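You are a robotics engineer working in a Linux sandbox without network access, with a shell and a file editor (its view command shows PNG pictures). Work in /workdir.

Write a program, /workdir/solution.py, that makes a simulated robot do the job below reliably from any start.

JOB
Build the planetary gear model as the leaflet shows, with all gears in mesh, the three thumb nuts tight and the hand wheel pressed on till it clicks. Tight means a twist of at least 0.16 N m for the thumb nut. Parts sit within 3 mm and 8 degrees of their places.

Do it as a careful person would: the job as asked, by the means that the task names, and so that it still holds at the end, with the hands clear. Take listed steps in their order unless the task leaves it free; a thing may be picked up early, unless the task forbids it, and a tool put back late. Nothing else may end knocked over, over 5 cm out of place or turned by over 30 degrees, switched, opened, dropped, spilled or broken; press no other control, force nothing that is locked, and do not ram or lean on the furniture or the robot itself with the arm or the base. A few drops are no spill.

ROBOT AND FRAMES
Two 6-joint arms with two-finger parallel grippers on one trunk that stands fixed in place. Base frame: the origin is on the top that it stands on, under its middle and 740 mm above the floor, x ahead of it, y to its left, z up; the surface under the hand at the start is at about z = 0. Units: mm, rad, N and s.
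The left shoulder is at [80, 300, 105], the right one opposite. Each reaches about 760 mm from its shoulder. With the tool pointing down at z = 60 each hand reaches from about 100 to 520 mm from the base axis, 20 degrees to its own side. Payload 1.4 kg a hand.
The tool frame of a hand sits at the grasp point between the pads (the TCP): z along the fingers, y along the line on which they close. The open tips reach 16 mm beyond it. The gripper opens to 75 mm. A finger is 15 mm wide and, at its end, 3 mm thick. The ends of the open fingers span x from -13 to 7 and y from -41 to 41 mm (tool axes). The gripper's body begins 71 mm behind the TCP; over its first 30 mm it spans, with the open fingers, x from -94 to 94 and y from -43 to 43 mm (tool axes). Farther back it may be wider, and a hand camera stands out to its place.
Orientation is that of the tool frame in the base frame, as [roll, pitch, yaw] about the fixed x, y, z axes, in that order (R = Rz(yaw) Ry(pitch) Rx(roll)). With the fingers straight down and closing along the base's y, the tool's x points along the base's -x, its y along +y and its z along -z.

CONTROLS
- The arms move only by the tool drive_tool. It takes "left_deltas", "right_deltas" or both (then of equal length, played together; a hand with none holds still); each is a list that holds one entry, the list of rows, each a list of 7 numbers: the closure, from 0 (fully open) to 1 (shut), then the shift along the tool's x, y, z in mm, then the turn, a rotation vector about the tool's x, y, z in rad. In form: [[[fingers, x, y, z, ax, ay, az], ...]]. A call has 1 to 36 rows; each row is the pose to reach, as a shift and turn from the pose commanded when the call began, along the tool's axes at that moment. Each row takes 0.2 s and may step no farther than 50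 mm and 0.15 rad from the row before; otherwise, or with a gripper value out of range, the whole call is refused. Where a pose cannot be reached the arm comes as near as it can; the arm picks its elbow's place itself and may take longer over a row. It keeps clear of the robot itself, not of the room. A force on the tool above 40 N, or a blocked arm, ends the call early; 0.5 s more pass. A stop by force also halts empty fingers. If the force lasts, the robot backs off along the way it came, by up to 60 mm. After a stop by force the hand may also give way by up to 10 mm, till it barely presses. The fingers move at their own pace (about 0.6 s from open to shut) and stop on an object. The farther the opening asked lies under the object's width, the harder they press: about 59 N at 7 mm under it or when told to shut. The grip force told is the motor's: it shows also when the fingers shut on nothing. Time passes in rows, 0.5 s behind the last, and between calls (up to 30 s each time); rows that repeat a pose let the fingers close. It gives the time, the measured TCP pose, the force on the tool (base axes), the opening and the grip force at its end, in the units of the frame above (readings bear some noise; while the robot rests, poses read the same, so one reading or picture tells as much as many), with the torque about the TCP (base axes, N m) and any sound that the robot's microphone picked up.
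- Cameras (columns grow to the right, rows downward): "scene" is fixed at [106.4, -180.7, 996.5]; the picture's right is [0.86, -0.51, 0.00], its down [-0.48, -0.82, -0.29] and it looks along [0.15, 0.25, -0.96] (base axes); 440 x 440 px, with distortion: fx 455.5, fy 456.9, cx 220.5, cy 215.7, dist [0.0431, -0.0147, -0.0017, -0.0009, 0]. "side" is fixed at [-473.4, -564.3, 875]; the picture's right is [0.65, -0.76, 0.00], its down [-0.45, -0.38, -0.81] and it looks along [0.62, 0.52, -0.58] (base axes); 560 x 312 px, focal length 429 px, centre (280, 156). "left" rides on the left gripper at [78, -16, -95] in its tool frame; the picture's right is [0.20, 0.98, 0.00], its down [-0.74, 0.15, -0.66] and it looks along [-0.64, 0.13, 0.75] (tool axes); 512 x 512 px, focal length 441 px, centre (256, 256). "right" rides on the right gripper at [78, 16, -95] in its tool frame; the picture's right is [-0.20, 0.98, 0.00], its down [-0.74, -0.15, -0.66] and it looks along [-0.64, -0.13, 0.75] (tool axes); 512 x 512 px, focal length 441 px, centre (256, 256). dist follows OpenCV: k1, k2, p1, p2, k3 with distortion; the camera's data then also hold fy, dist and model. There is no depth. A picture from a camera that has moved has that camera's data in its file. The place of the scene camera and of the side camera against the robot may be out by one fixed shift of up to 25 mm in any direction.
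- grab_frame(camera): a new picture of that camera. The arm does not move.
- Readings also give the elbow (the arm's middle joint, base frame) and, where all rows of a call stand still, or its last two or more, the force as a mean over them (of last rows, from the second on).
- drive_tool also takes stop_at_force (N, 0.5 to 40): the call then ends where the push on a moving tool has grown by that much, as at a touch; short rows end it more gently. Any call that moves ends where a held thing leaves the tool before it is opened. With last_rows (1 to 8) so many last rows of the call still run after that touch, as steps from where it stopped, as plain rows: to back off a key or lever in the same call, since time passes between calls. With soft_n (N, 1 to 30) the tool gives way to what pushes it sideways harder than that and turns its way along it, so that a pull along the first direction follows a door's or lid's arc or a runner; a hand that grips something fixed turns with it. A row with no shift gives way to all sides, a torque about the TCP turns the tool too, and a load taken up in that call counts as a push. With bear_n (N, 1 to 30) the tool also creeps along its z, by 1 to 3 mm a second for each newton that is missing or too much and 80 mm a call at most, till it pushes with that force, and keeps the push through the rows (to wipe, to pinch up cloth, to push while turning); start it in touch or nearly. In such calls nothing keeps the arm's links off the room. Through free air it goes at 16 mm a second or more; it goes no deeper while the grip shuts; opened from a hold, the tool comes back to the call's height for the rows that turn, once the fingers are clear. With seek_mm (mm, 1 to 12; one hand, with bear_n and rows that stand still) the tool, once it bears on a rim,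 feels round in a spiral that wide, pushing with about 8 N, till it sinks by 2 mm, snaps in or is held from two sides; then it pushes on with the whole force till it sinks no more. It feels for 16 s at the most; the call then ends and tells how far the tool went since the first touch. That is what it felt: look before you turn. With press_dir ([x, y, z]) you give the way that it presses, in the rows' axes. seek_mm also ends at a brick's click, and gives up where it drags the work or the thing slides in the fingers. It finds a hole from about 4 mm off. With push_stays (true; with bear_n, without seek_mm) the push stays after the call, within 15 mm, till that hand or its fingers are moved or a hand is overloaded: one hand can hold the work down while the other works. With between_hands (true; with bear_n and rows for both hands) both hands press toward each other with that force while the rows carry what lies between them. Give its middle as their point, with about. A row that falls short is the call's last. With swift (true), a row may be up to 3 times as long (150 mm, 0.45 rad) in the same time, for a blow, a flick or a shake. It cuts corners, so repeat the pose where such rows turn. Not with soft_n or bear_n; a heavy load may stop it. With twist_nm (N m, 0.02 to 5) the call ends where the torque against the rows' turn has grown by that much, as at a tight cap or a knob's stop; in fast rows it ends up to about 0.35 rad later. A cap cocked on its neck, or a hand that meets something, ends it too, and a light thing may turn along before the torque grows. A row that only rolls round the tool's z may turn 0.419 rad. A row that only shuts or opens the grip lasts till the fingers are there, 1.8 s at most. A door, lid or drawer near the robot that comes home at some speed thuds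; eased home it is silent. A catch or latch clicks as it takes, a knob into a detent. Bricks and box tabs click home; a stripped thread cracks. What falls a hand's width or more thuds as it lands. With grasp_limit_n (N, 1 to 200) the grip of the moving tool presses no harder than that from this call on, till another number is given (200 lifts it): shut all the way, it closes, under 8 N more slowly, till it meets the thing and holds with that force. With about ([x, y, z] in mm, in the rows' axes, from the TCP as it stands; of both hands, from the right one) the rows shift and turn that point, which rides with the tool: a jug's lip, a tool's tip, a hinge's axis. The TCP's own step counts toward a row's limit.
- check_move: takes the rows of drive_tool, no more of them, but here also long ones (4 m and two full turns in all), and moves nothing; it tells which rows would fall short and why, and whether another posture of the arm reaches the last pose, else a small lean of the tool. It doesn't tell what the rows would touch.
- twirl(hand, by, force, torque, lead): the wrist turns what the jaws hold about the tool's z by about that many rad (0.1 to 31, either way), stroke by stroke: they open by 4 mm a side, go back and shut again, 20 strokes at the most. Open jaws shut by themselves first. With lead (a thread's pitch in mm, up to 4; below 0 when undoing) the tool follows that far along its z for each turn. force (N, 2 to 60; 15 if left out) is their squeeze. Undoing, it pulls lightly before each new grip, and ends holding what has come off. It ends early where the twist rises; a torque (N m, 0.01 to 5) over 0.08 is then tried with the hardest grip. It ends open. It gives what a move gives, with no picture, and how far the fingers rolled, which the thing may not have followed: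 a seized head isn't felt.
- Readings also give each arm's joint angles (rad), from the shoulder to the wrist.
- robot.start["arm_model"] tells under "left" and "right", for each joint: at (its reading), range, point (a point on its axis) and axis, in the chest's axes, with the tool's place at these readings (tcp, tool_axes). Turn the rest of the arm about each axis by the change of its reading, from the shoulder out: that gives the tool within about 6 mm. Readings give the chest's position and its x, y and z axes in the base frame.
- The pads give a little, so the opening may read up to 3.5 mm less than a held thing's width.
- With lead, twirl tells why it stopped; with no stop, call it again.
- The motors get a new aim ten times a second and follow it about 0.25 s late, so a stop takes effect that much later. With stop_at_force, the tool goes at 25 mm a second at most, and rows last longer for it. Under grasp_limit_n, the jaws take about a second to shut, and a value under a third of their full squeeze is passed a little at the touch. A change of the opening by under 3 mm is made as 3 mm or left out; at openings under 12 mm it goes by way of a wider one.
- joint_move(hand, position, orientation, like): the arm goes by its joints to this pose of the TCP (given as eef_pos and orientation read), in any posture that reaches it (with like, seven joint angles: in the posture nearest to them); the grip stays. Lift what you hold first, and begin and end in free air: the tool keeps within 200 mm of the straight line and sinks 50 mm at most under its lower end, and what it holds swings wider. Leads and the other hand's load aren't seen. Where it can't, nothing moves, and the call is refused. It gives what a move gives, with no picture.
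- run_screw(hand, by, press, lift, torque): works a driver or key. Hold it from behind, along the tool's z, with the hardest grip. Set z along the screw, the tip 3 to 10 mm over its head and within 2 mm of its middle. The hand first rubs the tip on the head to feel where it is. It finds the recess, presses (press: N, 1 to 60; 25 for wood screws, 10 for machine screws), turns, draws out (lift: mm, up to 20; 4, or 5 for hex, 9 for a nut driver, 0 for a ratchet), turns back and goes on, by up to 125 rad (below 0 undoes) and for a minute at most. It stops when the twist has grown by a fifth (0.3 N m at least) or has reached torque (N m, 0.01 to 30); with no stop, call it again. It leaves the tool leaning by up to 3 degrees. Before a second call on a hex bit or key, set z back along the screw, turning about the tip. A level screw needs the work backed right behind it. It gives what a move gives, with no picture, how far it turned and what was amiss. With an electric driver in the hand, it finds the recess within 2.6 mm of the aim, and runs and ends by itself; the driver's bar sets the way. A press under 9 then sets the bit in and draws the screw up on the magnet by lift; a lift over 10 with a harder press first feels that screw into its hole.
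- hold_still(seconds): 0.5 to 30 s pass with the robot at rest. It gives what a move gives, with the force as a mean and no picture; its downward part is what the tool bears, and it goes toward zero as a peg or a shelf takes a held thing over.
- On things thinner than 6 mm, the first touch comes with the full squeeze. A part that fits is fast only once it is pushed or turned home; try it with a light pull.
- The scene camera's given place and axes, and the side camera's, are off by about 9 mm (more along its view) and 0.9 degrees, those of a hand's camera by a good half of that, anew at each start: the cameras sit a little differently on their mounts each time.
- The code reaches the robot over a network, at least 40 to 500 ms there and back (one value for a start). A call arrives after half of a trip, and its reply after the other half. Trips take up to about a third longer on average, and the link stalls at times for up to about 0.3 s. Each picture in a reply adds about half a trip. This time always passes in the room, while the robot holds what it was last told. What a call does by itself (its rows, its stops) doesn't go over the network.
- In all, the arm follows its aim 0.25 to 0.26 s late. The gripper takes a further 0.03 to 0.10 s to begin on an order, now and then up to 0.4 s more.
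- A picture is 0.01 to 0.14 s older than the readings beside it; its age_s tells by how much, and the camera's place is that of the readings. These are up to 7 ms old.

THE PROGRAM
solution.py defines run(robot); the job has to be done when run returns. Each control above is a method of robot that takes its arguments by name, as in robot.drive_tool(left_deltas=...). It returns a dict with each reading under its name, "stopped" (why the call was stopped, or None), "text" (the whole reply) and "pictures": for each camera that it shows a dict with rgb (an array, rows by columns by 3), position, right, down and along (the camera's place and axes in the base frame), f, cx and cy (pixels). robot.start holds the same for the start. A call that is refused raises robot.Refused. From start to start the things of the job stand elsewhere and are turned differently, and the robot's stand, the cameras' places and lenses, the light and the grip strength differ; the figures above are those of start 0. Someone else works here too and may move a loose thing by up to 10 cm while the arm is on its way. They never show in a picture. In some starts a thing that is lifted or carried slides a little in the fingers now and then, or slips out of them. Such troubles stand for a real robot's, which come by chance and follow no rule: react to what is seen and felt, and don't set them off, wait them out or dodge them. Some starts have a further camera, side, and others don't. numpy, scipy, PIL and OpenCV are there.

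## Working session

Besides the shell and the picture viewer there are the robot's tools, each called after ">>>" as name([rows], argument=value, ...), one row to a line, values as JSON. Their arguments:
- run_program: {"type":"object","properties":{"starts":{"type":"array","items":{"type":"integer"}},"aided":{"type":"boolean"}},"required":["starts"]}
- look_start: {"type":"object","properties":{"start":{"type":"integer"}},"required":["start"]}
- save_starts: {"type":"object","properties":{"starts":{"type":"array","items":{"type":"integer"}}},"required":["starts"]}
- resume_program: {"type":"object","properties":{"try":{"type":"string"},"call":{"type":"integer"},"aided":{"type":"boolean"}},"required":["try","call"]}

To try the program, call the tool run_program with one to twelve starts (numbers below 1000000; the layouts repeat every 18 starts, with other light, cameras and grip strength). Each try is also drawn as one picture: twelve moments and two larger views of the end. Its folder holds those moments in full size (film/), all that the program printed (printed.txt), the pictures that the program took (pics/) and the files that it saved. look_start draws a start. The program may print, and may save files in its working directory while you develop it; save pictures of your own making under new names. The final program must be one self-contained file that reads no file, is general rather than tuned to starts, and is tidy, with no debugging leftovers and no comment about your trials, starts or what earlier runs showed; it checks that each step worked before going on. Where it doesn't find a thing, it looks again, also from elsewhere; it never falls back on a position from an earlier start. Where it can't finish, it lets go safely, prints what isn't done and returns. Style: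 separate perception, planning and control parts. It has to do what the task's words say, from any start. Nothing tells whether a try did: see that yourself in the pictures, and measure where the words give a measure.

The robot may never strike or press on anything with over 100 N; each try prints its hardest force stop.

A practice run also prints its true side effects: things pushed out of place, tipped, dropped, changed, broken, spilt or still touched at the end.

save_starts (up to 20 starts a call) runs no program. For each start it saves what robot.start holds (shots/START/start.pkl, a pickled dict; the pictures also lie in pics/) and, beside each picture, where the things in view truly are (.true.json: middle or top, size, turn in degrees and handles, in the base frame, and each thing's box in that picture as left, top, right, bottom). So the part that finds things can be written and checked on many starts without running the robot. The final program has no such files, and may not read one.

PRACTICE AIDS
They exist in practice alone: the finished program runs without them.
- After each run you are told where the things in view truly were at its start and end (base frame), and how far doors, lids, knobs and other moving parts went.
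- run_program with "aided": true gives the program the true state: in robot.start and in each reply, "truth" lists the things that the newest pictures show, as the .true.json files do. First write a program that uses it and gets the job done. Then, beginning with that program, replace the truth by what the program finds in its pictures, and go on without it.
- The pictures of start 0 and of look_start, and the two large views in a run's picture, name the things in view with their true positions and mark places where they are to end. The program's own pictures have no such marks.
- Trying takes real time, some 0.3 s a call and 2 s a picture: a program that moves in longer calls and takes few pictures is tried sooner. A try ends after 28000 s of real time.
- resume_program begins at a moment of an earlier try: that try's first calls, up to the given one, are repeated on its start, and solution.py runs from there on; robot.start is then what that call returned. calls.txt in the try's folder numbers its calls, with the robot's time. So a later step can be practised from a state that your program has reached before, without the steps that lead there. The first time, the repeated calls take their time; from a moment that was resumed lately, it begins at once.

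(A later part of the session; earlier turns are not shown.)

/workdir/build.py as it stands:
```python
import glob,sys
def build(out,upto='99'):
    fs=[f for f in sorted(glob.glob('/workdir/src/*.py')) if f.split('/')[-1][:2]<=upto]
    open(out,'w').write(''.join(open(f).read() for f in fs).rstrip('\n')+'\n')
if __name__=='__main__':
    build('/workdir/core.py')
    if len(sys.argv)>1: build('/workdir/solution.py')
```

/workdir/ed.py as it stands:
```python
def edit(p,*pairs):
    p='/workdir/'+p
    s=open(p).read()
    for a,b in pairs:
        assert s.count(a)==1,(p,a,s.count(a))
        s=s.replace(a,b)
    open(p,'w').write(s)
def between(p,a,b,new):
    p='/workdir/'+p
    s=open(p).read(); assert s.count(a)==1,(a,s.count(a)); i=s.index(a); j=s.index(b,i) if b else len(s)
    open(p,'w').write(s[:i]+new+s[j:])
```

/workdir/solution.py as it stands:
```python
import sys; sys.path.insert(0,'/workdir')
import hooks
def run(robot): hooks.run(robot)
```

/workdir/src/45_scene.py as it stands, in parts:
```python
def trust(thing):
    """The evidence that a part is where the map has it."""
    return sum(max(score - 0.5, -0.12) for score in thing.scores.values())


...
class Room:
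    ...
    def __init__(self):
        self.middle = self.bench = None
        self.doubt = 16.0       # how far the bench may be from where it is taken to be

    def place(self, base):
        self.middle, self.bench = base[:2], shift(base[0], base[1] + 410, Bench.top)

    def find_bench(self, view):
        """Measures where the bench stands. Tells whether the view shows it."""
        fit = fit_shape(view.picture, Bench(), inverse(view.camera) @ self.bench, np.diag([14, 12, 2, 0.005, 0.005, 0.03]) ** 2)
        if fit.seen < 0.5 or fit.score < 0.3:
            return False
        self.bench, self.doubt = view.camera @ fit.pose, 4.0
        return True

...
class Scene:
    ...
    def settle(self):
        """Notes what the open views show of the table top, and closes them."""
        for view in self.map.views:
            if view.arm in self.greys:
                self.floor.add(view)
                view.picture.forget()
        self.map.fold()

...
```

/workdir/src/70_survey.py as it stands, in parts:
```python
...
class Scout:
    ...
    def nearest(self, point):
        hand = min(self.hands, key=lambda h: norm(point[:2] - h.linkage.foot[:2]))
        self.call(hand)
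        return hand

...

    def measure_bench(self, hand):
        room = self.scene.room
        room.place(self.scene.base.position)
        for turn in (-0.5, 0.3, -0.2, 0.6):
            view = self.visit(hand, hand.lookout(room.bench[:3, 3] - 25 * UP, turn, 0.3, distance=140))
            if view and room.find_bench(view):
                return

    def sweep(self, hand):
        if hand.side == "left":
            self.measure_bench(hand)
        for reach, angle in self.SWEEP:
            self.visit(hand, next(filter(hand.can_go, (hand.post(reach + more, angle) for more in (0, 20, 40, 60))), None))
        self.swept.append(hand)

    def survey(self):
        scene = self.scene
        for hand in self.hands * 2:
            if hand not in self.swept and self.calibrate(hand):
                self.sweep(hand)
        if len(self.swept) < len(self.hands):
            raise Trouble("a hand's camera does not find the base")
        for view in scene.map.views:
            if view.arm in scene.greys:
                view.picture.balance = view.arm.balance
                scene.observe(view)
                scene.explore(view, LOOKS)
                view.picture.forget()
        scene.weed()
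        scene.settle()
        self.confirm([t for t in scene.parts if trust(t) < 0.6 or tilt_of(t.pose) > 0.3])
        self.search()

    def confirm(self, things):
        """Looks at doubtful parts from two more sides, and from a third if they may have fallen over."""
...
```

```bash
cd /workdir && cat > e.py <<'E'
from ed import *
edit('src/45_scene.py',("self.doubt = 16.0 ","self.doubt = 12.0 "),("base[1] + 410","base[1] + 403"),
 ("np.diag([14, 12, 2, 0.005, 0.005, 0.03])","np.diag([10, 8, 2, 0.005, 0.005, 0.03])"))
edit('src/70_survey.py',('''    def measure_bench(self, hand):
        room = self.scene.room
        room.place(self.scene.base.position)
        for turn in (-0.5, 0.3, -0.2, 0.6):
''','''    def measure_bench(self):
        room = self.scene.room
        room.place(self.scene.base.position)
        hand = self.nearest(room.bench[:3, 3])
        for turn in (0.3, 0.0, 0.6):
'''),('''        if hand.side == "left":
            self.measure_bench(hand)
''',''),('''        scene.settle()
        self.confirm([t for t in scene.parts if trust(t) < 0.6''','''        scene.settle()
        self.measure_bench()
        self.confirm([t for t in scene.parts if trust(t) < 0.6'''))
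E
python3 e.py && python3 build.py x && python3 lint.py; echo full > mode.txt; cat lint.py; cat dev.py; sed -n 120,230p src/40*.py
```

```text
unused globals set()
unknown attrs {'Refused', 'grab_frame', '__dict__', 'hold_still', 'start', 'drive_tool'}
unused attrs {'k', 'y'}
long lines []
import ast,sys,builtins,symtable,numpy as np,cv2
f=sys.argv[1] if len(sys.argv)>1 else 'core.py'
src=open(f).read(); tree=ast.parse(src)
top=symtable.symtable(src,f,'exec'); G={s.get_name() for s in top.get_symbols() if s.is_assigned() or s.is_imported() or s.is_namespace()}
used=set()
def walk(t):
    for s in t.get_symbols():
        n=s.get_name()
        if s.is_referenced() and (s.is_global() or t is top):
            used.add(n)
            if n not in G and not hasattr(builtins,n): print('undefined',n,'in',t.get_name())
    for c in t.get_children(): walk(c)
walk(top)
print('unused globals',G-used-{'run'})
D=set();U=set()
for n in ast.walk(tree):
    if isinstance(n,ast.Attribute): (D if isinstance(n.ctx,ast.Store) else U).add(n.attr)
    if isinstance(n,ast.ClassDef):
        for b in n.body:
            if isinstance(b,ast.FunctionDef): D.add(b.name)
            else:
                for x in ast.walk(b):
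                    if isinstance(x,ast.Name) and isinstance(x.ctx,ast.Store): D.add(x.id)
from scipy.spatial.transform import Rotation
import itertools,contextlib
K=set().union(*map(dir,(np,np.linalg,np.ndarray,np.random,np.random.Generator,cv2,dict,list,str,set,Rotation,itertools,contextlib)))
print('unknown attrs',U-D-K); print('unused attrs',{d for d in D-U if not d.startswith('__')})
print('long lines',[i+1 for i,l in enumerate(src.split('\n')) if len(l)>140])
"""dev wrapper: logging, overlays, checkpoints"""
import sys,os,pickle,time,glob,gzip,traceback
sys.path.insert(0,'/workdir')
import core
from core import *
np.set_printoptions(precision=2,suppress=True,linewidth=220)
SH={s.name:s for s in LOOKS}
class Rec:
    def __init__(s,robot,n=0): s.robot,s.n,s.start,s.Refused,s.t=robot,n,robot.start,robot.Refused,0; s.truth=None; s.seen=set()
    def __getattr__(s,name):
        f=getattr(s.robot,name)
        def g(**k):
            s.n+=1; r=f(**k); s.t=r.get('time',s.t); s.truth=r.get('truth') or s.truth
            if r.get('stopped') or any('out of reach' in x for x in r): log('!!',name,r.get('stopped'),[x for x in r if 'out of reach' in x])
            if name!='check_move':
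                odd=[l for l in r['text'].split('\n') if l.strip() and not l.startswith(('time','left_','right_','chest','left joints','right joints','taken'))]
                new=[l for l in odd if l[:14] not in s.seen or any(w in l.lower() for w in ('sound','heard','click','thud','crack'))]
                s.seen|={l[:14] for l in odd}
                if new: log('TEXT',name,new,[x for x in r if not x.startswith(('left_','right_','chest'))])
            return r
        return g
R=None
def log(*a): print('[%d]'%(R.n if R else 0),*a,flush=True)
class P(pickle.Pickler):
    def persistent_id(s,o):
        if isinstance(o,Rec): return 'robot'
        if isinstance(o,Shape) and o.name in SH: return o.name
class U(pickle.Unpickler):
    def persistent_load(s,i): return R if i=='robot' else SH[i]
    def find_class(s,m,n): return R.Refused if n=='Refused' else super().find_class(m,n)
def dump(o,f):
    with gzip.open(f,'wb',1) as g: P(g).dump(o)
def undump(f):
    with gzip.open(f,'rb') as g: return U(g).load()
def overlay(view,items,tag):
    pic=view.picture; s=2
    im=cv2.resize((255*(pic.rgb[:,:,::-1]/255.)**.7).astype(np.uint8),None,fx=s,fy=s,interpolation=cv2.INTER_CUBIC)
    for k,(shape,T,col) in enumerate(items):
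        E=pic.visible(shape,T,[(a,b) for j,(a,b,_) in enumerate(items) if j!=k])[0]
        for p in pic.project(apply(T,E[:,:3])): cv2.circle(im,tuple((((p+.5)*s-.5)*16).astype(int)),12,col,-1,cv2.LINE_AA,4)
    os.makedirs('ov',exist_ok=True); cv2.imwrite('ov/%04d_%s.jpg'%(R.n,tag),im[::-1,::-1])
def wrapm(cls,name,before=None,after=None):
    f=getattr(cls,name)
    def g(*a,**k):
        if before: before(*a,**k)
        r=f(*a,**k)
        if after: after(r,*a,**k)
        return r
    setattr(cls,name,g)
def tw(T): x=to_twist(T); return '(%.2f %.2f %.2f | %.1f %.1f %.1f)'%(*x[:3],*np.degrees(x[3:]))
def where(t): return '%s(%.0f,%.0f,%.1f t%.0f|%.2f/%d)'%(t.shape.name[:7],*t.position,np.degrees(tilt_of(t.pose)),trust(t),len(t.scores))
def state(h): return 'F%s T%s w%.1f'%(h.force,h.torque,h.opening)
def begin(robot):
    global R
    R=Rec(robot); job=None
    if 'arm_model' not in robot.start or robot.start['time']>0:
        f=open('/workdir/resume.txt').read().strip(); R.n=int(f.split('_')[-1].split('.')[0]); job=undump(f)
        log('resumed',f)
    return job or Job(R)
        self.H, self.b, self.covariance = np.pad(self.H, (0, 6)), np.pad(self.b, (0, 6)), np.pad(self.covariance, (0, 6))
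        self.H[-6:, -6:], self.covariance[-6:, -6:] = information(*spread), np.diag(np.square(spread))
        return thing

    def remove(self, thing):
        """Drops a thing, but keeps what it has told about the arms."""
        if any(thing in view.fits for view in self.views):
            self.fold()
        out = self.columns(thing)
        self.add_rest(thing, self.H, self.b, self.state()[out])
        keep = np.setdiff1d(np.arange(len(self.b)), out)
        gain = self.H[np.ix_(keep, out)] @ np.linalg.inv(self.H[np.ix_(out, out)])
        self.H, self.b = self.H[np.ix_(keep, keep)] - gain @ self.H[np.ix_(out, keep)], self.b[keep] - gain @ self.b[out]
        self.covariance = self.covariance[np.ix_(keep, keep)]
        self.things.remove(thing)
        del self.anchors[thing]

    def state(self):
        return np.concatenate([arm.x for arm in self.arms] + [to_twist(inverse(self.anchors[t]) @ t.pose) for t in self.things])

    def add_rest(self, thing, H, b, at=np.zeros(6)):
        """Adds the belief that a thing lies flat on its level; `at` is the state in which it has its present pose."""
        if thing.level is not None:
            R = thing.pose[:3, :3]
            J = np.zeros((3, 6))
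            J[0, :3], J[1:, 3:] = R[2] / 0.25, -(R @ skew(UP))[:2] / 0.002
            miss = np.r_[(thing.level - thing.position[2]) / 0.25, -R[:2, 2] / 0.002]
            c = self.columns(thing)
            H[np.ix_(c, c)] += J.T @ J
            b[c] += J.T @ (miss + J @ at)

    def choose_levels(self, H, b):
        """Decides from the pictures alone which parts lie flat, and on what."""
        covariance = np.linalg.inv(H)
        step = covariance @ b
        for thing in (t for t in self.things if not isinstance(t.shape, Base)):
            c = self.columns(thing)
            T = thing.pose @ from_twist(step[c])
            doubt = np.sqrt(np.diag(covariance)[c])
            level = min(thing.shape.levels, key=lambda z: abs(z - T[2, 3]))
            flat = doubt[2] < 1.3 and abs(level - T[2, 3]) < 2 and tilt_of(T) < 0.035 + 2 * min(norm(doubt[3:5]), 0.025)
            thing.level = level if flat else None

    def equations(self, view):
        """The normal equations of a view: over its jitter, then its arm and its things."""
        C, arm = view.arm.camera(view.u, view.slack, view.arm.load(view.u))
        moves = np.c_[adjoint(C @ inverse(view.arm.mount)), arm]
        C = view.camera
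        n = moves.shape[1]
        H, b = np.zeros((n + 6 * len(view.fits),) * 2), np.zeros(n + 6 * len(view.fits))
        for k, (thing, fit) in enumerate(view.fits.items()):
            soften = np.linalg.inv(np.eye(6) + fit.H @ self.FLOOR)
            Hk, bk = soften @ fit.H, soften @ fit.b
            error = to_twist(inverse(fit.pose) @ inverse(C) @ thing.pose)
            weight = 1 / np.sqrt(1 + error @ Hk @ error / 30)
            J = np.c_[-adjoint(inverse(thing.pose)) @ moves, np.eye(6)]
            c = np.r_[:n, n + 6 * k:n + 6 * k + 6]
            H[np.ix_(c, c)] += weight * J.T @ Hk @ J
            b[c] += weight * J.T @ (bk - Hk @ error)
        weight = 1 / (1 + view.jitter @ self.JITTER @ view.jitter / 50)
        H[:6, :6] += weight * self.JITTER
        b[:6] -= weight * self.JITTER @ view.jitter
        own = np.linalg.solve(H[:6, :6], np.c_[H[:6, 6:], b[:6]])
        columns = np.concatenate([self.columns(item) for item in [view.arm, *view.fits]])
        return columns, H[6:, 6:] - H[6:, :6] @ own[:, :-1], b[6:] - H[6:, :6] @ own[:, -1], own

    def solve(self, rounds=2):
        for _ in range(rounds):
            H, b = self.H.copy(), self.b - self.H @ self.state()
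            parts = [self.equations(view) for view in self.views]
            for c, Hv, bv, _ in parts:
                H[np.ix_(c, c)] += Hv
                b[c] += bv
            for thing in (t for t in self.things if isinstance(t.shape, Base)):
                self.add_rest(thing, H, b)
            self.choose_levels(H, b)
            for thing in (t for t in self.things if not isinstance(t.shape, Base)):
                self.add_rest(thing, H, b)
            step = np.linalg.solve(H, b)
            for arm in self.arms:
                arm.set(arm.x + step[self.columns(arm)])
            for thing in self.things:
                thing.pose = thing.pose @ from_twist(step[self.columns(thing)])
            for view, (c, _, _, own) in zip(self.views, parts):
                view.jitter = view.jitter + own[:, -1] - own[:, :-1] @ step[c]
        self.covariance = np.linalg.inv(H)

    def fold(self):
        """Moves all open views into the prior."""
        self.b = self.b - self.H @ self.state()
        self.anchors = {thing: thing.pose for thing in self.things}
        for c, Hv, bv, _ in map(self.equations, self.views):
            self.H[np.ix_(c, c)] += Hv
            self.b[c] += bv
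        self.b += self.H @ self.state()
        self.views = []

    def doubt(self, view, thing):
        """Covariance of a thing's pose against a view's camera, in the thing's frame."""
        C, arm = view.arm.camera(view.u, view.slack, view.arm.load(view.u))
        back = adjoint(inverse(thing.pose))
        J, K = np.c_[-back @ arm, np.eye(6)], back @ adjoint(C @ inverse(view.arm.mount))
        c = np.r_[self.columns(view.arm), self.columns(thing)]
        return J @ self.covariance[np.ix_(c, c)] @ J.T + K @ np.linalg.inv(self.JITTER) @ K.T
```

```bash
cd /workdir && cat > use.sh <<'E'
#!/bin/bash
cd /workdir
if [ "$1" = dev ]; then python3 build.py; printf "import sys; sys.path.insert(0,'/workdir')\nimport hooks\ndef run(robot): hooks.run(robot)\n" > solution.py; else python3 build.py x; fi
wc -l solution.py
E
chmod +x use.sh; ./use.sh dev; cat mode.txt; df -h . | tail -1
```

```text
3 solution.py
full
/dev/vda        252G   11G   71G  14% /
```

>>> run_program(starts=[126,127,129,130,132,133,134,135,138,140])

```text
start 126: the program ran to its end; ended at 2024 s after 1183 calls; force stops 0; side effects: none; picture: runs/045_start126/film.png
truly, at the start (base frame, mm): slate gear base middle [330.0, 148.0, 38.0], turned -83.0 degrees; gear spacer middle [280.0, -5.0, 10.0], turned -90.0 degrees; gear spacer middle [280.0, -65.0, 10.0], turned -90.0 degrees; gear spacer middle [280.0, -125.0, 10.0], turned -90.0 degrees; gear spacer middle [280.0, -185.0, 10.0], turned -90.0 degrees; planet bearing middle [338.0, -5.0, 18.0], turned -90.0 degrees; planet gear middle [293.0, 529.0, 10.0], turned -148.0 degrees; pillar sleeve middle [396.0, -5.0, 15.0], turned -90.0 degrees; planet bearing middle [338.0, -65.0, 18.0], turned -90.0 degrees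; planet gear middle [292.0, 421.0, 12.0], turned -90.0 degrees; pillar sleeve middle [396.0, -65.0, 15.0], turned -90.0 degrees; planet bearing middle [338.0, -125.0, 18.0], turned -90.0 degrees; planet gear middle [292.0, 349.0, 12.0], turned -90.0 degrees; pillar sleeve middle [396.0, -125.0, 15.0], turned -90.0 degrees; sun gear middle [220.0, 368.0, 26.0], turned -123.0 degrees; ring gear middle [420.0, 443.0, 16.0], turned -90.0 degrees
truly, at the end (base frame, mm): slate gear base middle [330.0, 149.0, 38.0], turned -83.0 degrees; gear spacer middle [330.0, 149.0, 29.0], turned -6.0 degrees; gear spacer middle [365.0, 153.0, 29.0], turned -23.0 degrees; gear spacer middle [308.0, 177.0, 29.0], turned 23.0 degrees; planet bearing middle [366.0, 153.0, 36.0], turned -26.0 degrees; planet gear middle [316.0, 116.0, 39.0], turned -99.0 degrees; planet bearing middle [308.0, 177.0, 36.0], turned 53.0 degrees; planet gear middle [308.0, 177.0, 39.0], turned -159.0 degrees; planet bearing middle [316.0, 116.0, 36.0], turned -52.0 degrees; planet gear middle [365.0, 153.0, 39.0], turned -129.0 degrees; pillar sleeve middle [316.0, 115.0, 49.0], turned -52.0 degrees; sun gear middle [330.0, 149.0, 56.0], turned 98.0 degrees; ring gear middle [330.0, 148.0, 35.0], turned -173.0 degrees; gear bridge middle [339.0, 150.0, 61.0], turned -83.0 degrees; thumb nut middle [316.0, 116.0, 72.0], turned -79.0 degrees; thumb nut middle [308.0, 177.0, 72.0], turned -62.0 degrees
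left: 0 [] troubles 6 t=2023 cpu=161 real=6608 mem=485

start 127: the program ran to its end; ended at 1509 s after 917 calls; force stops 0; side effects: none; picture: runs/045_start127/film.png
truly, at the start (base frame, mm): slate gear base middle [321.0, 35.0, 38.0], turned -86.0 degrees; gear spacer middle [280.0, -105.0, 10.0], turned -90.0 degrees; gear spacer middle [280.0, -165.0, 10.0], turned -90.0 degrees; gear spacer middle [280.0, -225.0, 10.0], turned -90.0 degrees; gear spacer middle [203.0, -327.0, 4.0], turned 108.0 degrees; planet bearing middle [338.0, -105.0, 18.0], turned -90.0 degrees; planet gear middle [292.0, 393.0, 12.0], turned -90.0 degrees; pillar sleeve middle [396.0, -105.0, 15.0], turned -90.0 degrees; planet bearing middle [338.0, -165.0, 18.0], turned -90.0 degrees; planet gear middle [292.0, 321.0, 12.0], turned -90.0 degrees; pillar sleeve middle [396.0, -165.0, 15.0], turned -90.0 degrees; planet bearing middle [338.0, -225.0, 18.0], turned -90.0 degrees; planet gear middle [341.0, 237.0, 12.0], turned 166.0 degrees; pillar sleeve middle [396.0, -225.0, 15.0], turned -90.0 degrees; sun gear middle [137.0, 191.0, 23.0], turned 41.0 degrees; ring gear middle [420.0, 343.0, 16.0], turned -90.0 degrees
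truly, at the end (base frame, mm): slate gear base middle [321.0, 35.0, 38.0], turned -86.0 degrees; gear spacer middle [302.0, 65.0, 29.0], turned 19.0 degrees; gear spacer middle [322.0, 35.0, 29.0], turned -41.0 degrees; gear spacer middle [357.0, 38.0, 29.0], turned -41.0 degrees; gear spacer middle [305.0, 3.0, 29.0], turned -155.0 degrees; planet bearing middle [357.0, 38.0, 36.0], turned -86.0 degrees; planet gear middle [306.0, 3.0, 39.0], turned -164.0 degrees; pillar sleeve middle [306.0, 3.0, 49.0], turned -42.0 degrees; planet bearing middle [302.0, 65.0, 36.0], turned -41.0 degrees; planet gear middle [302.0, 65.0, 39.0], turned -163.0 degrees; pillar sleeve middle [301.0, 65.0, 49.0], turned -55.0 degrees; planet bearing middle [306.0, 3.0, 36.0], turned 19.0 degrees; planet gear middle [357.0, 38.0, 39.0], turned 168.0 degrees; pillar sleeve middle [357.0, 37.0, 49.0], turned -41.0 degrees; sun gear middle [322.0, 35.0, 56.0], turned 96.0 degrees; ring gear middle [321.0, 36.0, 35.0], turned -137.0 degrees
left: 0 [] troubles 2 t=1509 cpu=127 real=5780 mem=297

start 129: the program ran to its end; ended at 1820 s after 864 calls; force stops 0; side effects: none; picture: runs/045_start129/film.png
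truly, at the start (base frame, mm): slate gear base middle [315.0, 44.0, 38.0], turned -80.0 degrees; gear spacer middle [280.0, -105.0, 10.0], turned -90.0 degrees; gear spacer middle [280.0, -165.0, 10.0], turned -90.0 degrees; gear spacer middle [280.0, -225.0, 10.0], turned -90.0 degrees; gear spacer middle [255.0, -327.0, 10.0], turned -40.0 degrees; planet bearing middle [338.0, -105.0, 18.0], turned -90.0 degrees; planet gear middle [292.0, 393.0, 12.0], turned -90.0 degrees; pillar sleeve middle [396.0, -105.0, 15.0], turned -90.0 degrees; planet bearing middle [338.0, -165.0, 18.0], turned -90.0 degrees; planet gear middle [292.0, 321.0, 12.0], turned -90.0 degrees; pillar sleeve middle [396.0, -165.0, 15.0], turned -90.0 degrees; planet bearing middle [338.0, -225.0, 18.0], turned -90.0 degrees; planet gear middle [369.0, 234.0, 12.0], turned -106.0 degrees; pillar sleeve middle [396.0, -225.0, 15.0], turned -90.0 degrees; sun gear middle [197.0, 223.0, 23.0], turned 90.0 degrees; ring gear middle [420.0, 343.0, 16.0], turned -90.0 degrees
truly, at the end (base frame, mm): slate gear base middle [314.0, 46.0, 38.0], turned -80.0 degrees; gear spacer middle [315.0, 46.0, 29.0], turned -50.0 degrees; gear spacer middle [350.0, 52.0, 29.0], turned -50.0 degrees; gear spacer middle [291.0, 73.0, 29.0], turned -35.0 degrees; gear spacer middle [302.0, 12.0, 29.0], turned -15.0 degrees; planet bearing middle [350.0, 52.0, 36.0], turned -80.0 degrees; planet gear middle [302.0, 12.0, 39.0], turned -125.0 degrees; pillar sleeve middle [302.0, 12.0, 49.0], turned 160.0 degrees; planet bearing middle [301.0, 12.0, 36.0], turned -110.0 degrees; planet gear middle [350.0, 52.0, 39.0], turned -36.0 degrees; pillar sleeve middle [350.0, 52.0, 49.0], turned -80.0 degrees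; planet bearing middle [291.0, 74.0, 36.0], turned -34.0 degrees; planet gear middle [291.0, 73.0, 39.0], turned -155.0 degrees; pillar sleeve middle [292.0, 73.0, 49.0], turned -50.0 degrees; sun gear middle [314.0, 46.0, 56.0], turned -21.0 degrees; ring gear middle [314.0, 46.0, 35.0], turned -131.0 degrees
left: 0 [] troubles 0 t=1820 cpu=110 real=6588 mem=284

start 130: the program ran to its end; ended at 1372 s after 848 calls; force stops 0; side effects: none; picture: runs/045_start130/film.png
truly, at the start (base frame, mm): slate gear base middle [314.0, 42.0, 38.0], turned -85.0 degrees; gear spacer middle [369.0, -339.0, 4.0], turned -24.0 degrees; gear spacer middle [280.0, -165.0, 10.0], turned -90.0 degrees; gear spacer middle [280.0, -225.0, 10.0], turned -90.0 degrees; planet bearing middle [338.0, -105.0, 18.0], turned -90.0 degrees; planet gear middle [292.0, 393.0, 12.0], turned -90.0 degrees; pillar sleeve middle [396.0, -105.0, 15.0], turned -90.0 degrees; planet bearing middle [338.0, -165.0, 18.0], turned -90.0 degrees; planet gear middle [292.0, 321.0, 12.0], turned -90.0 degrees; pillar sleeve middle [396.0, -165.0, 15.0], turned -90.0 degrees; planet bearing middle [338.0, -225.0, 18.0], turned -90.0 degrees; planet gear middle [292.0, 249.0, 12.0], turned -90.0 degrees; pillar sleeve middle [396.0, -225.0, 15.0], turned -90.0 degrees; sun gear middle [156.0, 243.0, 23.0], turned 20.0 degrees; ring gear middle [420.0, 343.0, 16.0], turned -90.0 degrees; gear bridge middle [425.0, 207.0, 23.0], turned -90.0 degrees
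truly, at the end (base frame, mm): slate gear base middle [314.0, 42.0, 38.0], turned -85.0 degrees; gear spacer middle [314.0, 42.0, 29.0], turned -39.0 degrees; gear spacer middle [350.0, 46.0, 29.0], turned -39.0 degrees; gear spacer middle [294.0, 72.0, 29.0], turned 10.0 degrees; planet bearing middle [350.0, 46.0, 36.0], turned -84.0 degrees; planet gear middle [300.0, 10.0, 39.0], turned -160.0 degrees; pillar sleeve middle [299.0, 10.0, 49.0], turned 168.0 degrees; planet bearing middle [299.0, 10.0, 36.0], turned 20.0 degrees; planet gear middle [294.0, 72.0, 39.0], turned -161.0 degrees; pillar sleeve middle [350.0, 45.0, 49.0], turned -55.0 degrees; planet bearing middle [294.0, 72.0, 36.0], turned -39.0 degrees; planet gear middle [350.0, 46.0, 39.0], turned -101.0 degrees; pillar sleeve middle [294.0, 71.0, 49.0], turned -55.0 degrees; sun gear middle [314.0, 42.0, 56.0], turned 35.0 degrees; ring gear middle [315.0, 42.0, 35.0], turned -135.0 degrees; gear bridge middle [323.0, 43.0, 61.0], turned -85.0 degrees
left: 0 [] troubles 0 t=1372 cpu=115 real=5885 mem=331

start 132: the program ran to its end; ended at 1685 s after 868 calls; force stops 0; side effects: none; picture: runs/045_start132/film.png
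truly, at the start (base frame, mm): slate gear base middle [320.0, 42.0, 38.0], turned -91.0 degrees; gear spacer middle [280.0, -105.0, 10.0], turned -90.0 degrees; gear spacer middle [280.0, -165.0, 10.0], turned -90.0 degrees; gear spacer middle [280.0, -225.0, 10.0], turned -90.0 degrees; planet bearing middle [338.0, -105.0, 18.0], turned -90.0 degrees; planet gear middle [292.0, 393.0, 12.0], turned -90.0 degrees; pillar sleeve middle [396.0, -105.0, 15.0], turned -90.0 degrees; planet bearing middle [338.0, -165.0, 18.0], turned -90.0 degrees; planet gear middle [292.0, 321.0, 12.0], turned -90.0 degrees; pillar sleeve middle [396.0, -165.0, 15.0], turned -90.0 degrees; planet bearing middle [338.0, -225.0, 18.0], turned -90.0 degrees; planet gear middle [292.0, 249.0, 12.0], turned -90.0 degrees; pillar sleeve middle [396.0, -225.0, 15.0], turned -90.0 degrees; sun gear middle [197.0, 293.0, 23.0], turned -19.0 degrees; ring gear middle [420.0, 343.0, 16.0], turned -90.0 degrees; gear bridge middle [425.0, 207.0, 23.0], turned -90.0 degrees
truly, at the end (base frame, mm): slate gear base middle [321.0, 42.0, 38.0], turned -91.0 degrees; gear spacer middle [357.0, 42.0, 29.0], turned -75.0 degrees; gear spacer middle [303.0, 74.0, 29.0], turned -61.0 degrees; gear spacer middle [321.0, 42.0, 29.0], turned -31.0 degrees; planet bearing middle [357.0, 42.0, 36.0], turned -75.0 degrees; planet gear middle [302.0, 11.0, 39.0], turned -163.0 degrees; pillar sleeve middle [303.0, 74.0, 49.0], turned -75.0 degrees; planet bearing middle [303.0, 74.0, 36.0], turned -61.0 degrees; planet gear middle [303.0, 74.0, 39.0], turned -104.0 degrees; pillar sleeve middle [357.0, 42.0, 49.0], turned -60.0 degrees; planet bearing middle [302.0, 11.0, 36.0], turned 44.0 degrees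; planet gear middle [356.0, 42.0, 39.0], turned -104.0 degrees; pillar sleeve middle [303.0, 11.0, 49.0], turned 0.0 degrees; sun gear middle [321.0, 42.0, 56.0], turned -33.0 degrees; ring gear middle [321.0, 42.0, 35.0], turned -140.0 degrees; gear bridge middle [330.0, 42.0, 61.0], turned -91.0 degrees
left: 0 [] troubles 0 t=1685 cpu=117 real=5792 mem=394

start 133: the program ran to its end; ended at 2112 s after 1148 calls; force stops 0; side effects: none; picture: runs/045_start133/film.png
truly, at the start (base frame, mm): slate gear base middle [261.0, 139.0, 38.0], turned -89.0 degrees; gear spacer middle [286.0, -227.0, 10.0], turned 63.0 degrees; gear spacer middle [230.0, -65.0, 10.0], turned -90.0 degrees; gear spacer middle [230.0, -125.0, 10.0], turned -90.0 degrees; gear spacer middle [242.0, -227.0, 10.0], turned -168.0 degrees; planet bearing middle [288.0, -5.0, 18.0], turned -90.0 degrees; planet gear middle [244.0, 492.0, 12.0], turned -89.0 degrees; pillar sleeve middle [346.0, -5.0, 15.0], turned -90.0 degrees; planet bearing middle [288.0, -65.0, 18.0], turned -90.0 degrees; planet gear middle [244.0, 420.0, 12.0], turned -89.0 degrees; pillar sleeve middle [346.0, -65.0, 15.0], turned -90.0 degrees; planet bearing middle [288.0, -125.0, 18.0], turned -90.0 degrees; planet gear middle [245.0, 348.0, 12.0], turned -89.0 degrees; pillar sleeve middle [346.0, -125.0, 15.0], turned -90.0 degrees; sun gear middle [245.0, 276.0, 29.0], turned -89.0 degrees; ring gear middle [372.0, 443.0, 16.0], turned -89.0 degrees
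truly, at the end (base frame, mm): slate gear base middle [261.0, 140.0, 38.0], turned -89.0 degrees; gear spacer middle [297.0, 140.0, 29.0], turned 154.0 degrees; gear spacer middle [243.0, 108.0, 29.0], turned 40.0 degrees; gear spacer middle [261.0, 140.0, 29.0], turned 75.0 degrees; gear spacer middle [243.0, 170.0, 29.0], turned 12.0 degrees; planet bearing middle [297.0, 141.0, 36.0], turned -14.0 degrees; planet gear middle [244.0, 109.0, 39.0], turned -160.0 degrees; pillar sleeve middle [297.0, 140.0, 49.0], turned -31.0 degrees; planet bearing middle [243.0, 171.0, 37.0], turned 30.0 degrees; planet gear middle [243.0, 171.0, 39.0], turned -131.0 degrees; pillar sleeve middle [242.0, 171.0, 49.0], turned 86.0 degrees; planet bearing middle [244.0, 109.0, 36.0], turned -44.0 degrees; planet gear middle [297.0, 140.0, 39.0], turned -160.0 degrees; pillar sleeve middle [244.0, 108.0, 49.0], turned 16.0 degrees; sun gear middle [261.0, 140.0, 56.0], turned -125.0 degrees; ring gear middle [261.0, 140.0, 35.0], turned -139.0 degrees
left: 0 [] troubles 6 t=2112 cpu=185 real=5370 mem=313

start 134: the program ran to its end; ended at 1401 s after 924 calls; force stops 0; side effects: none; picture: runs/045_start134/film.png
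truly, at the start (base frame, mm): slate gear base middle [333.0, -54.0, 38.0], turned -81.0 degrees; gear spacer middle [280.0, -205.0, 10.0], turned -90.0 degrees; gear spacer middle [280.0, -265.0, 10.0], turned -90.0 degrees; gear spacer middle [280.0, -325.0, 10.0], turned -90.0 degrees; gear spacer middle [193.0, -377.0, 4.0], turned -37.0 degrees; planet bearing middle [338.0, -205.0, 18.0], turned -90.0 degrees; planet gear middle [292.0, 293.0, 12.0], turned -90.0 degrees; pillar sleeve middle [396.0, -205.0, 15.0], turned -90.0 degrees; planet bearing middle [338.0, -265.0, 18.0], turned -90.0 degrees; planet gear middle [292.0, 221.0, 12.0], turned -90.0 degrees; pillar sleeve middle [396.0, -265.0, 15.0], turned -90.0 degrees; planet bearing middle [338.0, -325.0, 18.0], turned -90.0 degrees; planet gear middle [292.0, 149.0, 12.0], turned -90.0 degrees; pillar sleeve middle [396.0, -325.0, 15.0], turned -90.0 degrees; sun gear middle [129.0, 120.0, 23.0], turned -84.0 degrees; ring gear middle [420.0, 243.0, 16.0], turned -90.0 degrees
truly, at the end (base frame, mm): slate gear base middle [333.0, -54.0, 38.0], turned -81.0 degrees; gear spacer middle [333.0, -53.0, 29.0], turned -81.0 degrees; gear spacer middle [369.0, -48.0, 29.0], turned 24.0 degrees; gear spacer middle [310.0, -26.0, 29.0], turned 54.0 degrees; planet bearing middle [320.0, -88.0, 36.0], turned -65.0 degrees; planet gear middle [320.0, -87.0, 39.0], turned 172.0 degrees; pillar sleeve middle [396.0, -205.0, 15.0], turned -90.0 degrees; planet bearing middle [369.0, -48.0, 36.0], turned 24.0 degrees; planet gear middle [309.0, -25.0, 42.0], turned -98.0 degrees; pillar sleeve middle [396.0, -265.0, 15.0], turned -90.0 degrees; planet bearing middle [310.0, -26.0, 36.0], turned -82.0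 degrees; planet gear middle [369.0, -48.0, 39.0], turned -1.0 degrees; pillar sleeve middle [396.0, -325.0, 15.0], turned -90.0 degrees; sun gear middle [334.0, -54.0, 56.0], turned -173.0 degrees; ring gear middle [162.0, 146.0, 10.0], turned -151.0 degrees; gear bridge middle [425.0, 107.0, 23.0], turned -90.0 degrees
left: 9 ['ring gear'] troubles 10 t=1401 cpu=151 real=2672 mem=636

start 135: the program ran to its end; ended at 1627 s after 890 calls; force stops 0; side effects: none; picture: runs/045_start135/film.png
truly, at the start (base frame, mm): slate gear base middle [330.0, 145.0, 38.0], turned -89.0 degrees; gear spacer middle [280.0, -5.0, 10.0], turned -90.0 degrees; gear spacer middle [280.0, -65.0, 10.0], turned -90.0 degrees; gear spacer middle [280.0, -125.0, 10.0], turned -90.0 degrees; planet bearing middle [338.0, -5.0, 18.0], turned -90.0 degrees; planet gear middle [296.0, 493.0, 12.0], turned -90.0 degrees; pillar sleeve middle [396.0, -5.0, 15.0], turned -90.0 degrees; planet bearing middle [338.0, -65.0, 18.0], turned -90.0 degrees; planet gear middle [370.0, 336.0, 12.0], turned -123.0 degrees; pillar sleeve middle [396.0, -65.0, 15.0], turned -90.0 degrees; planet bearing middle [338.0, -125.0, 18.0], turned -90.0 degrees; planet gear middle [295.0, 349.0, 12.0], turned -90.0 degrees; pillar sleeve middle [396.0, -125.0, 15.0], turned -90.0 degrees; sun gear middle [184.0, 424.0, 23.0], turned -34.0 degrees; ring gear middle [424.0, 442.0, 16.0], turned -90.0 degrees; gear bridge middle [428.0, 306.0, 23.0], turned -90.0 degrees
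truly, at the end (base frame, mm): slate gear base middle [330.0, 145.0, 38.0], turned -89.0 degrees; planet gear middle [314.0, 114.0, 39.0], turned -168.0 degrees; pillar sleeve middle [367.0, 146.0, 49.0], turned 2.0 degrees; planet gear middle [311.0, 175.0, 39.0], turned 162.0 degrees; pillar sleeve middle [311.0, 176.0, 49.0], turned 58.0 degrees; planet gear middle [366.0, 146.0, 39.0], turned -76.0 degrees; pillar sleeve middle [313.0, 114.0, 49.0], turned -43.0 degrees; sun gear middle [330.0, 145.0, 56.0], turned -113.0 degrees; ring gear middle [330.0, 146.0, 35.0], turned -139.0 degrees; gear bridge middle [340.0, 145.0, 61.0], turned -89.0 degrees; thumb nut middle [366.0, 146.0, 72.0], turned -163.0 degrees; thumb nut middle [312.0, 176.0, 72.0], turned -68.0 degrees; thumb nut middle [313.0, 113.0, 72.0], turned 69.0 degrees; hand wheel middle [330.0, 145.0, 88.0], turned 1.0 degrees; gear board middle [375.0, 385.0, 13.0], turned -91.0 degrees; fittings board middle [370.0, -95.0, 10.0], turned -90.0 degrees
left: 0 [] troubles 0 t=1627 cpu=123 real=5106 mem=336

start 138: the program ran to its end; ended at 1706 s after 937 calls; force stops 0; side effects: none; picture: runs/045_start138/film.png
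truly, at the start (base frame, mm): slate gear base middle [286.0, 198.0, 38.0], turned -97.0 degrees; gear spacer middle [428.0, -185.0, 8.0], turned 100.0 degrees; gear spacer middle [230.0, -15.0, 10.0], turned -90.0 degrees; gear spacer middle [230.0, -75.0, 10.0], turned -90.0 degrees; gear spacer middle [48.0, -154.0, 4.0], turned 31.0 degrees; planet bearing middle [288.0, 45.0, 18.0], turned -90.0 degrees; planet gear middle [262.0, 572.0, 12.0], turned 4.0 degrees; pillar sleeve middle [252.0, -187.0, 9.0], turned -85.0 degrees; planet bearing middle [288.0, -15.0, 18.0], turned -90.0 degrees; planet gear middle [242.0, 471.0, 12.0], turned -90.0 degrees; pillar sleeve middle [346.0, -15.0, 15.0], turned -90.0 degrees; planet bearing middle [288.0, -75.0, 18.0], turned -90.0 degrees; planet gear middle [242.0, 399.0, 12.0], turned -90.0 degrees; pillar sleeve middle [346.0, -75.0, 15.0], turned -90.0 degrees; sun gear middle [159.0, 388.0, 23.0], turned -138.0 degrees; ring gear middle [427.0, 499.0, 16.0], turned -86.0 degrees
truly, at the end (base frame, mm): slate gear base middle [286.0, 199.0, 38.0], turned -97.0 degrees; gear spacer middle [286.0, 199.0, 29.0], turned -21.0 degrees; gear spacer middle [321.0, 195.0, 29.0], turned -22.0 degrees; gear spacer middle [271.0, 232.0, 29.0], turned 128.0 degrees; planet bearing middle [321.0, 195.0, 36.0], turned -37.0 degrees; planet gear middle [264.0, 170.0, 39.0], turned -142.0 degrees; pillar sleeve middle [264.0, 170.0, 49.0], turned 59.0 degrees; planet bearing middle [271.0, 232.0, 36.0], turned 8.0 degrees; planet gear middle [272.0, 232.0, 39.0], turned -172.0 degrees; pillar sleeve middle [321.0, 194.0, 49.0], turned 8.0 degrees; planet bearing middle [264.0, 170.0, 36.0], turned 54.0 degrees; planet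 gear middle [321.0, 195.0, 39.0], turned -173.0 degrees; pillar sleeve middle [271.0, 231.0, 49.0], turned -142.0 degrees; sun gear middle [286.0, 199.0, 56.0], turned 114.0 degrees; ring gear middle [285.0, 198.0, 35.0], turned -7.0 degrees; gear bridge middle [295.0, 198.0, 61.0], turned -97.0 degrees
left: 0 [] troubles 1 t=1706 cpu=130 real=6050 mem=308

start 140: the program ran to its end; ended at 1462 s after 903 calls; force stops 0; side effects: none; picture: runs/045_start140/film.png
truly, at the start (base frame, mm): slate gear base middle [312.0, -53.0, 38.0], turned -91.0 degrees; gear spacer middle [277.0, -212.0, 10.0], turned -87.0 degrees; gear spacer middle [280.0, -272.0, 10.0], turned -87.0 degrees; gear spacer middle [284.0, -332.0, 10.0], turned -87.0 degrees; gear spacer middle [287.0, -392.0, 10.0], turned -87.0 degrees; planet bearing middle [335.0, -209.0, 18.0], turned -87.0 degrees; planet gear middle [296.0, 324.0, 11.0], turned -118.0 degrees; pillar sleeve middle [393.0, -206.0, 15.0], turned -87.0 degrees; planet bearing middle [338.0, -269.0, 18.0], turned -87.0 degrees; planet gear middle [292.0, 221.0, 12.0], turned -90.0 degrees; pillar sleeve middle [396.0, -265.0, 15.0], turned -87.0 degrees; planet bearing middle [342.0, -329.0, 18.0], turned -87.0 degrees; planet gear middle [347.0, 130.0, 12.0], turned -153.0 degrees; pillar sleeve middle [400.0, -325.0, 15.0], turned -87.0 degrees; sun gear middle [127.0, 160.0, 23.0], turned -74.0 degrees; ring gear middle [420.0, 243.0, 16.0], turned -90.0 degrees
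truly, at the end (base frame, mm): slate gear base middle [312.0, -53.0, 38.0], turned -92.0 degrees; planet bearing middle [293.0, -84.0, 36.0], turned -58.0 degrees; planet gear middle [293.0, -84.0, 39.0], turned 50.0 degrees; planet bearing middle [348.0, -54.0, 36.0], turned 17.0 degrees; planet gear middle [295.0, -21.0, 39.0], turned -132.0 degrees; pillar sleeve middle [295.0, -21.0, 49.0], turned -43.0 degrees; planet bearing middle [294.0, -21.0, 36.0], turned -72.0 degrees; planet gear middle [348.0, -54.0, 39.0], turned -132.0 degrees; pillar sleeve middle [293.0, -84.0, 49.0], turned -88.0 degrees; sun gear middle [312.0, -53.0, 56.0], turned -126.0 degrees; ring gear middle [312.0, -53.0, 35.0], turned -140.0 degrees; gear bridge middle [321.0, -53.0, 61.0], turned -92.0 degrees; thumb nut middle [348.0, -54.0, 72.0], turned -170.0 degrees; thumb nut middle [293.0, -84.0, 72.0], turned -117.0 degrees; thumb nut middle [295.0, -21.0, 72.0], turned 78.0 degrees; hand wheel middle [312.0, -53.0, 88.0], turned 2.0 degrees
left: 0 [] troubles 0 t=1462 cpu=113 real=4795 mem=520
```

```bash
cd /workdir; for s in 126 127 129 130 132 133 134 135 138 140; do echo "== $s"; grep -h "BENCH\|TROUBLE\|!!\|leant\|STOPPED\|Traceback" runs/045_start$s/log.txt | cut -c1-220; done
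```

```text
== 126
[87] BENCH True [-14.85 404.78] 0.41
[312] TROUBLE ('the bearing on post 1 does not go down to its seat',) <- build advance
[354] TROUBLE ('the bearing on post 1 does not go down to its seat',) <- build advance
[395] TROUBLE ('the bearing on post 1 does not go down to its seat',) <- build advance
[606] !! drive_tool stopped in row 4 (left hand): the held thing left the tool; the commanded pose is now the measured one []
[606] TROUBLE ('the ring gear has slipped from the fingers', array([372.44, 406.03,  66.14])) <- build advance bring take clear_off rise move follow note
[765] !! drive_tool stopped in row 3 (right hand): the held thing left the tool; the commanded pose is now the measured one []
[765] TROUBLE ('the thumb nut has slipped from the fingers', array([ 425.66, -100.01,  114.07])) <- build advance bring set_down travel follow note
[885] !! drive_tool stopped in row 20 (left hand): the torque grew by the amount asked; the commanded pose is now the measured one []
[1003] !! drive_tool stopped in row 20 (left hand): the torque grew by the amount asked; the commanded pose is now the measured one []
[1100] !! drive_tool stopped in row 20 (left hand): the torque grew by the amount asked; the commanded pose is now the measured one []
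[1126] !! drive_tool None ['right hand out of reach, approached as far as the arm can']
[1126] TROUBLE ('the fingers have not closed on the hand wheel', array([ 382.88, -243.25,    2.83])) <- build advance bring take close_on
== 127
[93] BENCH True [  5.53 423.27] 0.61
[236] TROUBLE ('the spacer is not where it was seen', array([ 198.23, -330.12,    0.08])) <- build advance bring take
[256] TROUBLE ('the spacer is not where it was seen', array([ 160.96, -393.71,   -0.01])) <- build advance bring take
[679] !! drive_tool stopped in row 20 (left hand): the torque grew by the amount asked; the commanded pose is now the measured one []
[778] !! drive_tool stopped in row 20 (left hand): the torque grew by the amount asked; the commanded pose is now the measured one []
[881] !! drive_tool stopped in row 19 (left hand): the torque grew by the amount asked; the commanded pose is now the measured one []
== 129
[93] BENCH True [  4.86 410.75] 0.54
[617] !! drive_tool stopped in row 3 (left hand): the torque grew by the amount asked; the commanded pose is now the measured one []
[721] !! drive_tool stopped in row 19 (left hand): the torque grew by the amount asked; the commanded pose is now the measured one []
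[825] !! drive_tool stopped in row 21 (left hand): the torque grew by the amount asked; the commanded pose is now the measured one []
== 130
[91] BENCH True [  8.17 412.72] 0.53
[608] !! drive_tool stopped in row 19 (left hand): the torque grew by the amount asked; the commanded pose is now the measured one []
[711] !! drive_tool stopped in row 19 (left hand): the torque grew by the amount asked; the commanded pose is now the measured one []
[807] !! drive_tool stopped in row 19 (left hand): the torque grew by the amount asked; the commanded pose is now the measured one []
== 132
[93] BENCH True [  5.47 417.08] 0.56
[126] !! drive_tool None ['left hand out of reach, approached as far as the arm can']
[637] !! drive_tool stopped in row 19 (left hand): the torque grew by the amount asked; the commanded pose is now the measured one []
[736] !! drive_tool stopped in row 19 (left hand): the torque grew by the amount asked; the commanded pose is now the measured one []
[830] !! drive_tool stopped in row 19 (left hand): the torque grew by the amount asked; the commanded pose is now the measured one []
== 133
[87] BENCH True [ 13.26 416.09] 0.52
[140] !! drive_tool stopped in row 5 (left hand): the held thing left the tool; the commanded pose is now the measured one []
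[140] TROUBLE ('the spacer has slipped from the fingers', array([241.68, -32.88, 111.23])) <- build advance bring mount travel follow note
[161] !! drive_tool stopped in row 12 (left hand): the held thing left the tool; the commanded pose is now the measured one []
[161] TROUBLE ('the spacer has slipped from the fingers', array([260.34,  60.27, 109.6 ])) <- build advance bring mount travel follow note
[239] TROUBLE ('the spacer is not where it was seen', array([258.86,  42.82,   3.72])) <- build advance bring take
[296] TROUBLE ('the spacer is not where it was seen', array([258.53,  42.82,   3.86])) <- build advance bring take
[471] TROUBLE ('the spacer is not where it was seen', array([132.18,   3.24,   0.  ])) <- build advance bring take
[881] !! drive_tool stopped in row 20 (left hand): the torque grew by the amount asked; the commanded pose is now the measured one []
[991] !! drive_tool stopped in row 20 (left hand): the torque grew by the amount asked; the commanded pose is now the measured one []
[1087] !! drive_tool stopped in row 20 (left hand): the torque grew by the amount asked; the commanded pose is now the measured one []
[1109] !! drive_tool stopped in row 4 (right hand): the held thing left the tool; the commanded pose is now the measured one []
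[1109] TROUBLE ('the hand wheel has slipped from the fingers', array([ 365.31, -151.88,  124.17])) <- build advance bring mount travel follow note
== 134
[93] BENCH True [ -6.38 408.31] 0.49
[368] TROUBLE ('the sun gear is not where it was seen', array([135.1 , 125.67,  -0.27])) <- build advance bring take
[574] TROUBLE ('the ring gear does not go on',) <- build advance bring mount
[583] !! drive_tool None ['left hand out of reach, approached as far as the arm can']
[615] TROUBLE ('a planet gear seems to be off its seat',) <- build advance bring mount sight
[647] TROUBLE ('a planet gear seems to be off its seat',) <- build advance bring mount sight
[679] TROUBLE ('a planet gear seems to be off its seat',) <- build advance bring mount sight
[710] TROUBLE ('a planet gear seems to be off its seat',) <- build advance bring mount sight
[741] TROUBLE ('a planet gear seems to be off its seat',) <- build advance bring mount sight
[772] TROUBLE ('a planet gear seems to be off its seat',) <- build advance bring mount sight
[803] TROUBLE ('a planet gear seems to be off its seat',) <- build advance bring mount sight
[914] TROUBLE ('the ring gear does not go on',) <- build advance bring mount
[914] TROUBLE ('the ring gear has gone wrong too often',) <- build
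[914] STOPPED Trouble('the ring gear has gone wrong too often')
Traceback (most recent call last):
== 135
[87] BENCH True [-13.86 410.47] 0.47
[652] !! drive_tool stopped in row 19 (left hand): the torque grew by the amount asked; the commanded pose is now the measured one []
[747] !! drive_tool stopped in row 19 (left hand): the torque grew by the amount asked; the commanded pose is now the measured one []
[839] !! drive_tool stopped in row 20 (left hand): the torque grew by the amount asked; the commanded pose is now the measured one []
== 138
[79] !! drive_tool None ['right hand out of reach, approached as far as the arm can']
[87] BENCH True [-17.41 405.08] 0.50
[659] !! drive_tool stopped in row 19 (left hand): the torque grew by the amount asked; the commanded pose is now the measured one []
[683] !! drive_tool stopped in row 5 (left hand): the held thing left the tool; the commanded pose is now the measured one []
[683] TROUBLE ('the thumb nut has slipped from the fingers', array([386.52,  49.36, 113.29])) <- build advance bring mount travel follow note
[779] !! drive_tool stopped in row 20 (left hand): the torque grew by the amount asked; the commanded pose is now the measured one []
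[902] !! drive_tool stopped in row 19 (left hand): the torque grew by the amount asked; the commanded pose is now the measured one []
== 140
[91] BENCH True [ 15.07 407.63] 0.56
[668] !! drive_tool stopped in row 2 (right hand): the torque grew by the amount asked; the commanded pose is now the measured one []
[762] !! drive_tool stopped in row 20 (right hand): the torque grew by the amount asked; the commanded pose is now the measured one []
[861] !! drive_tool stopped in row 20 (right hand): the torque grew by the amount asked; the commanded pose is now the measured one []
```

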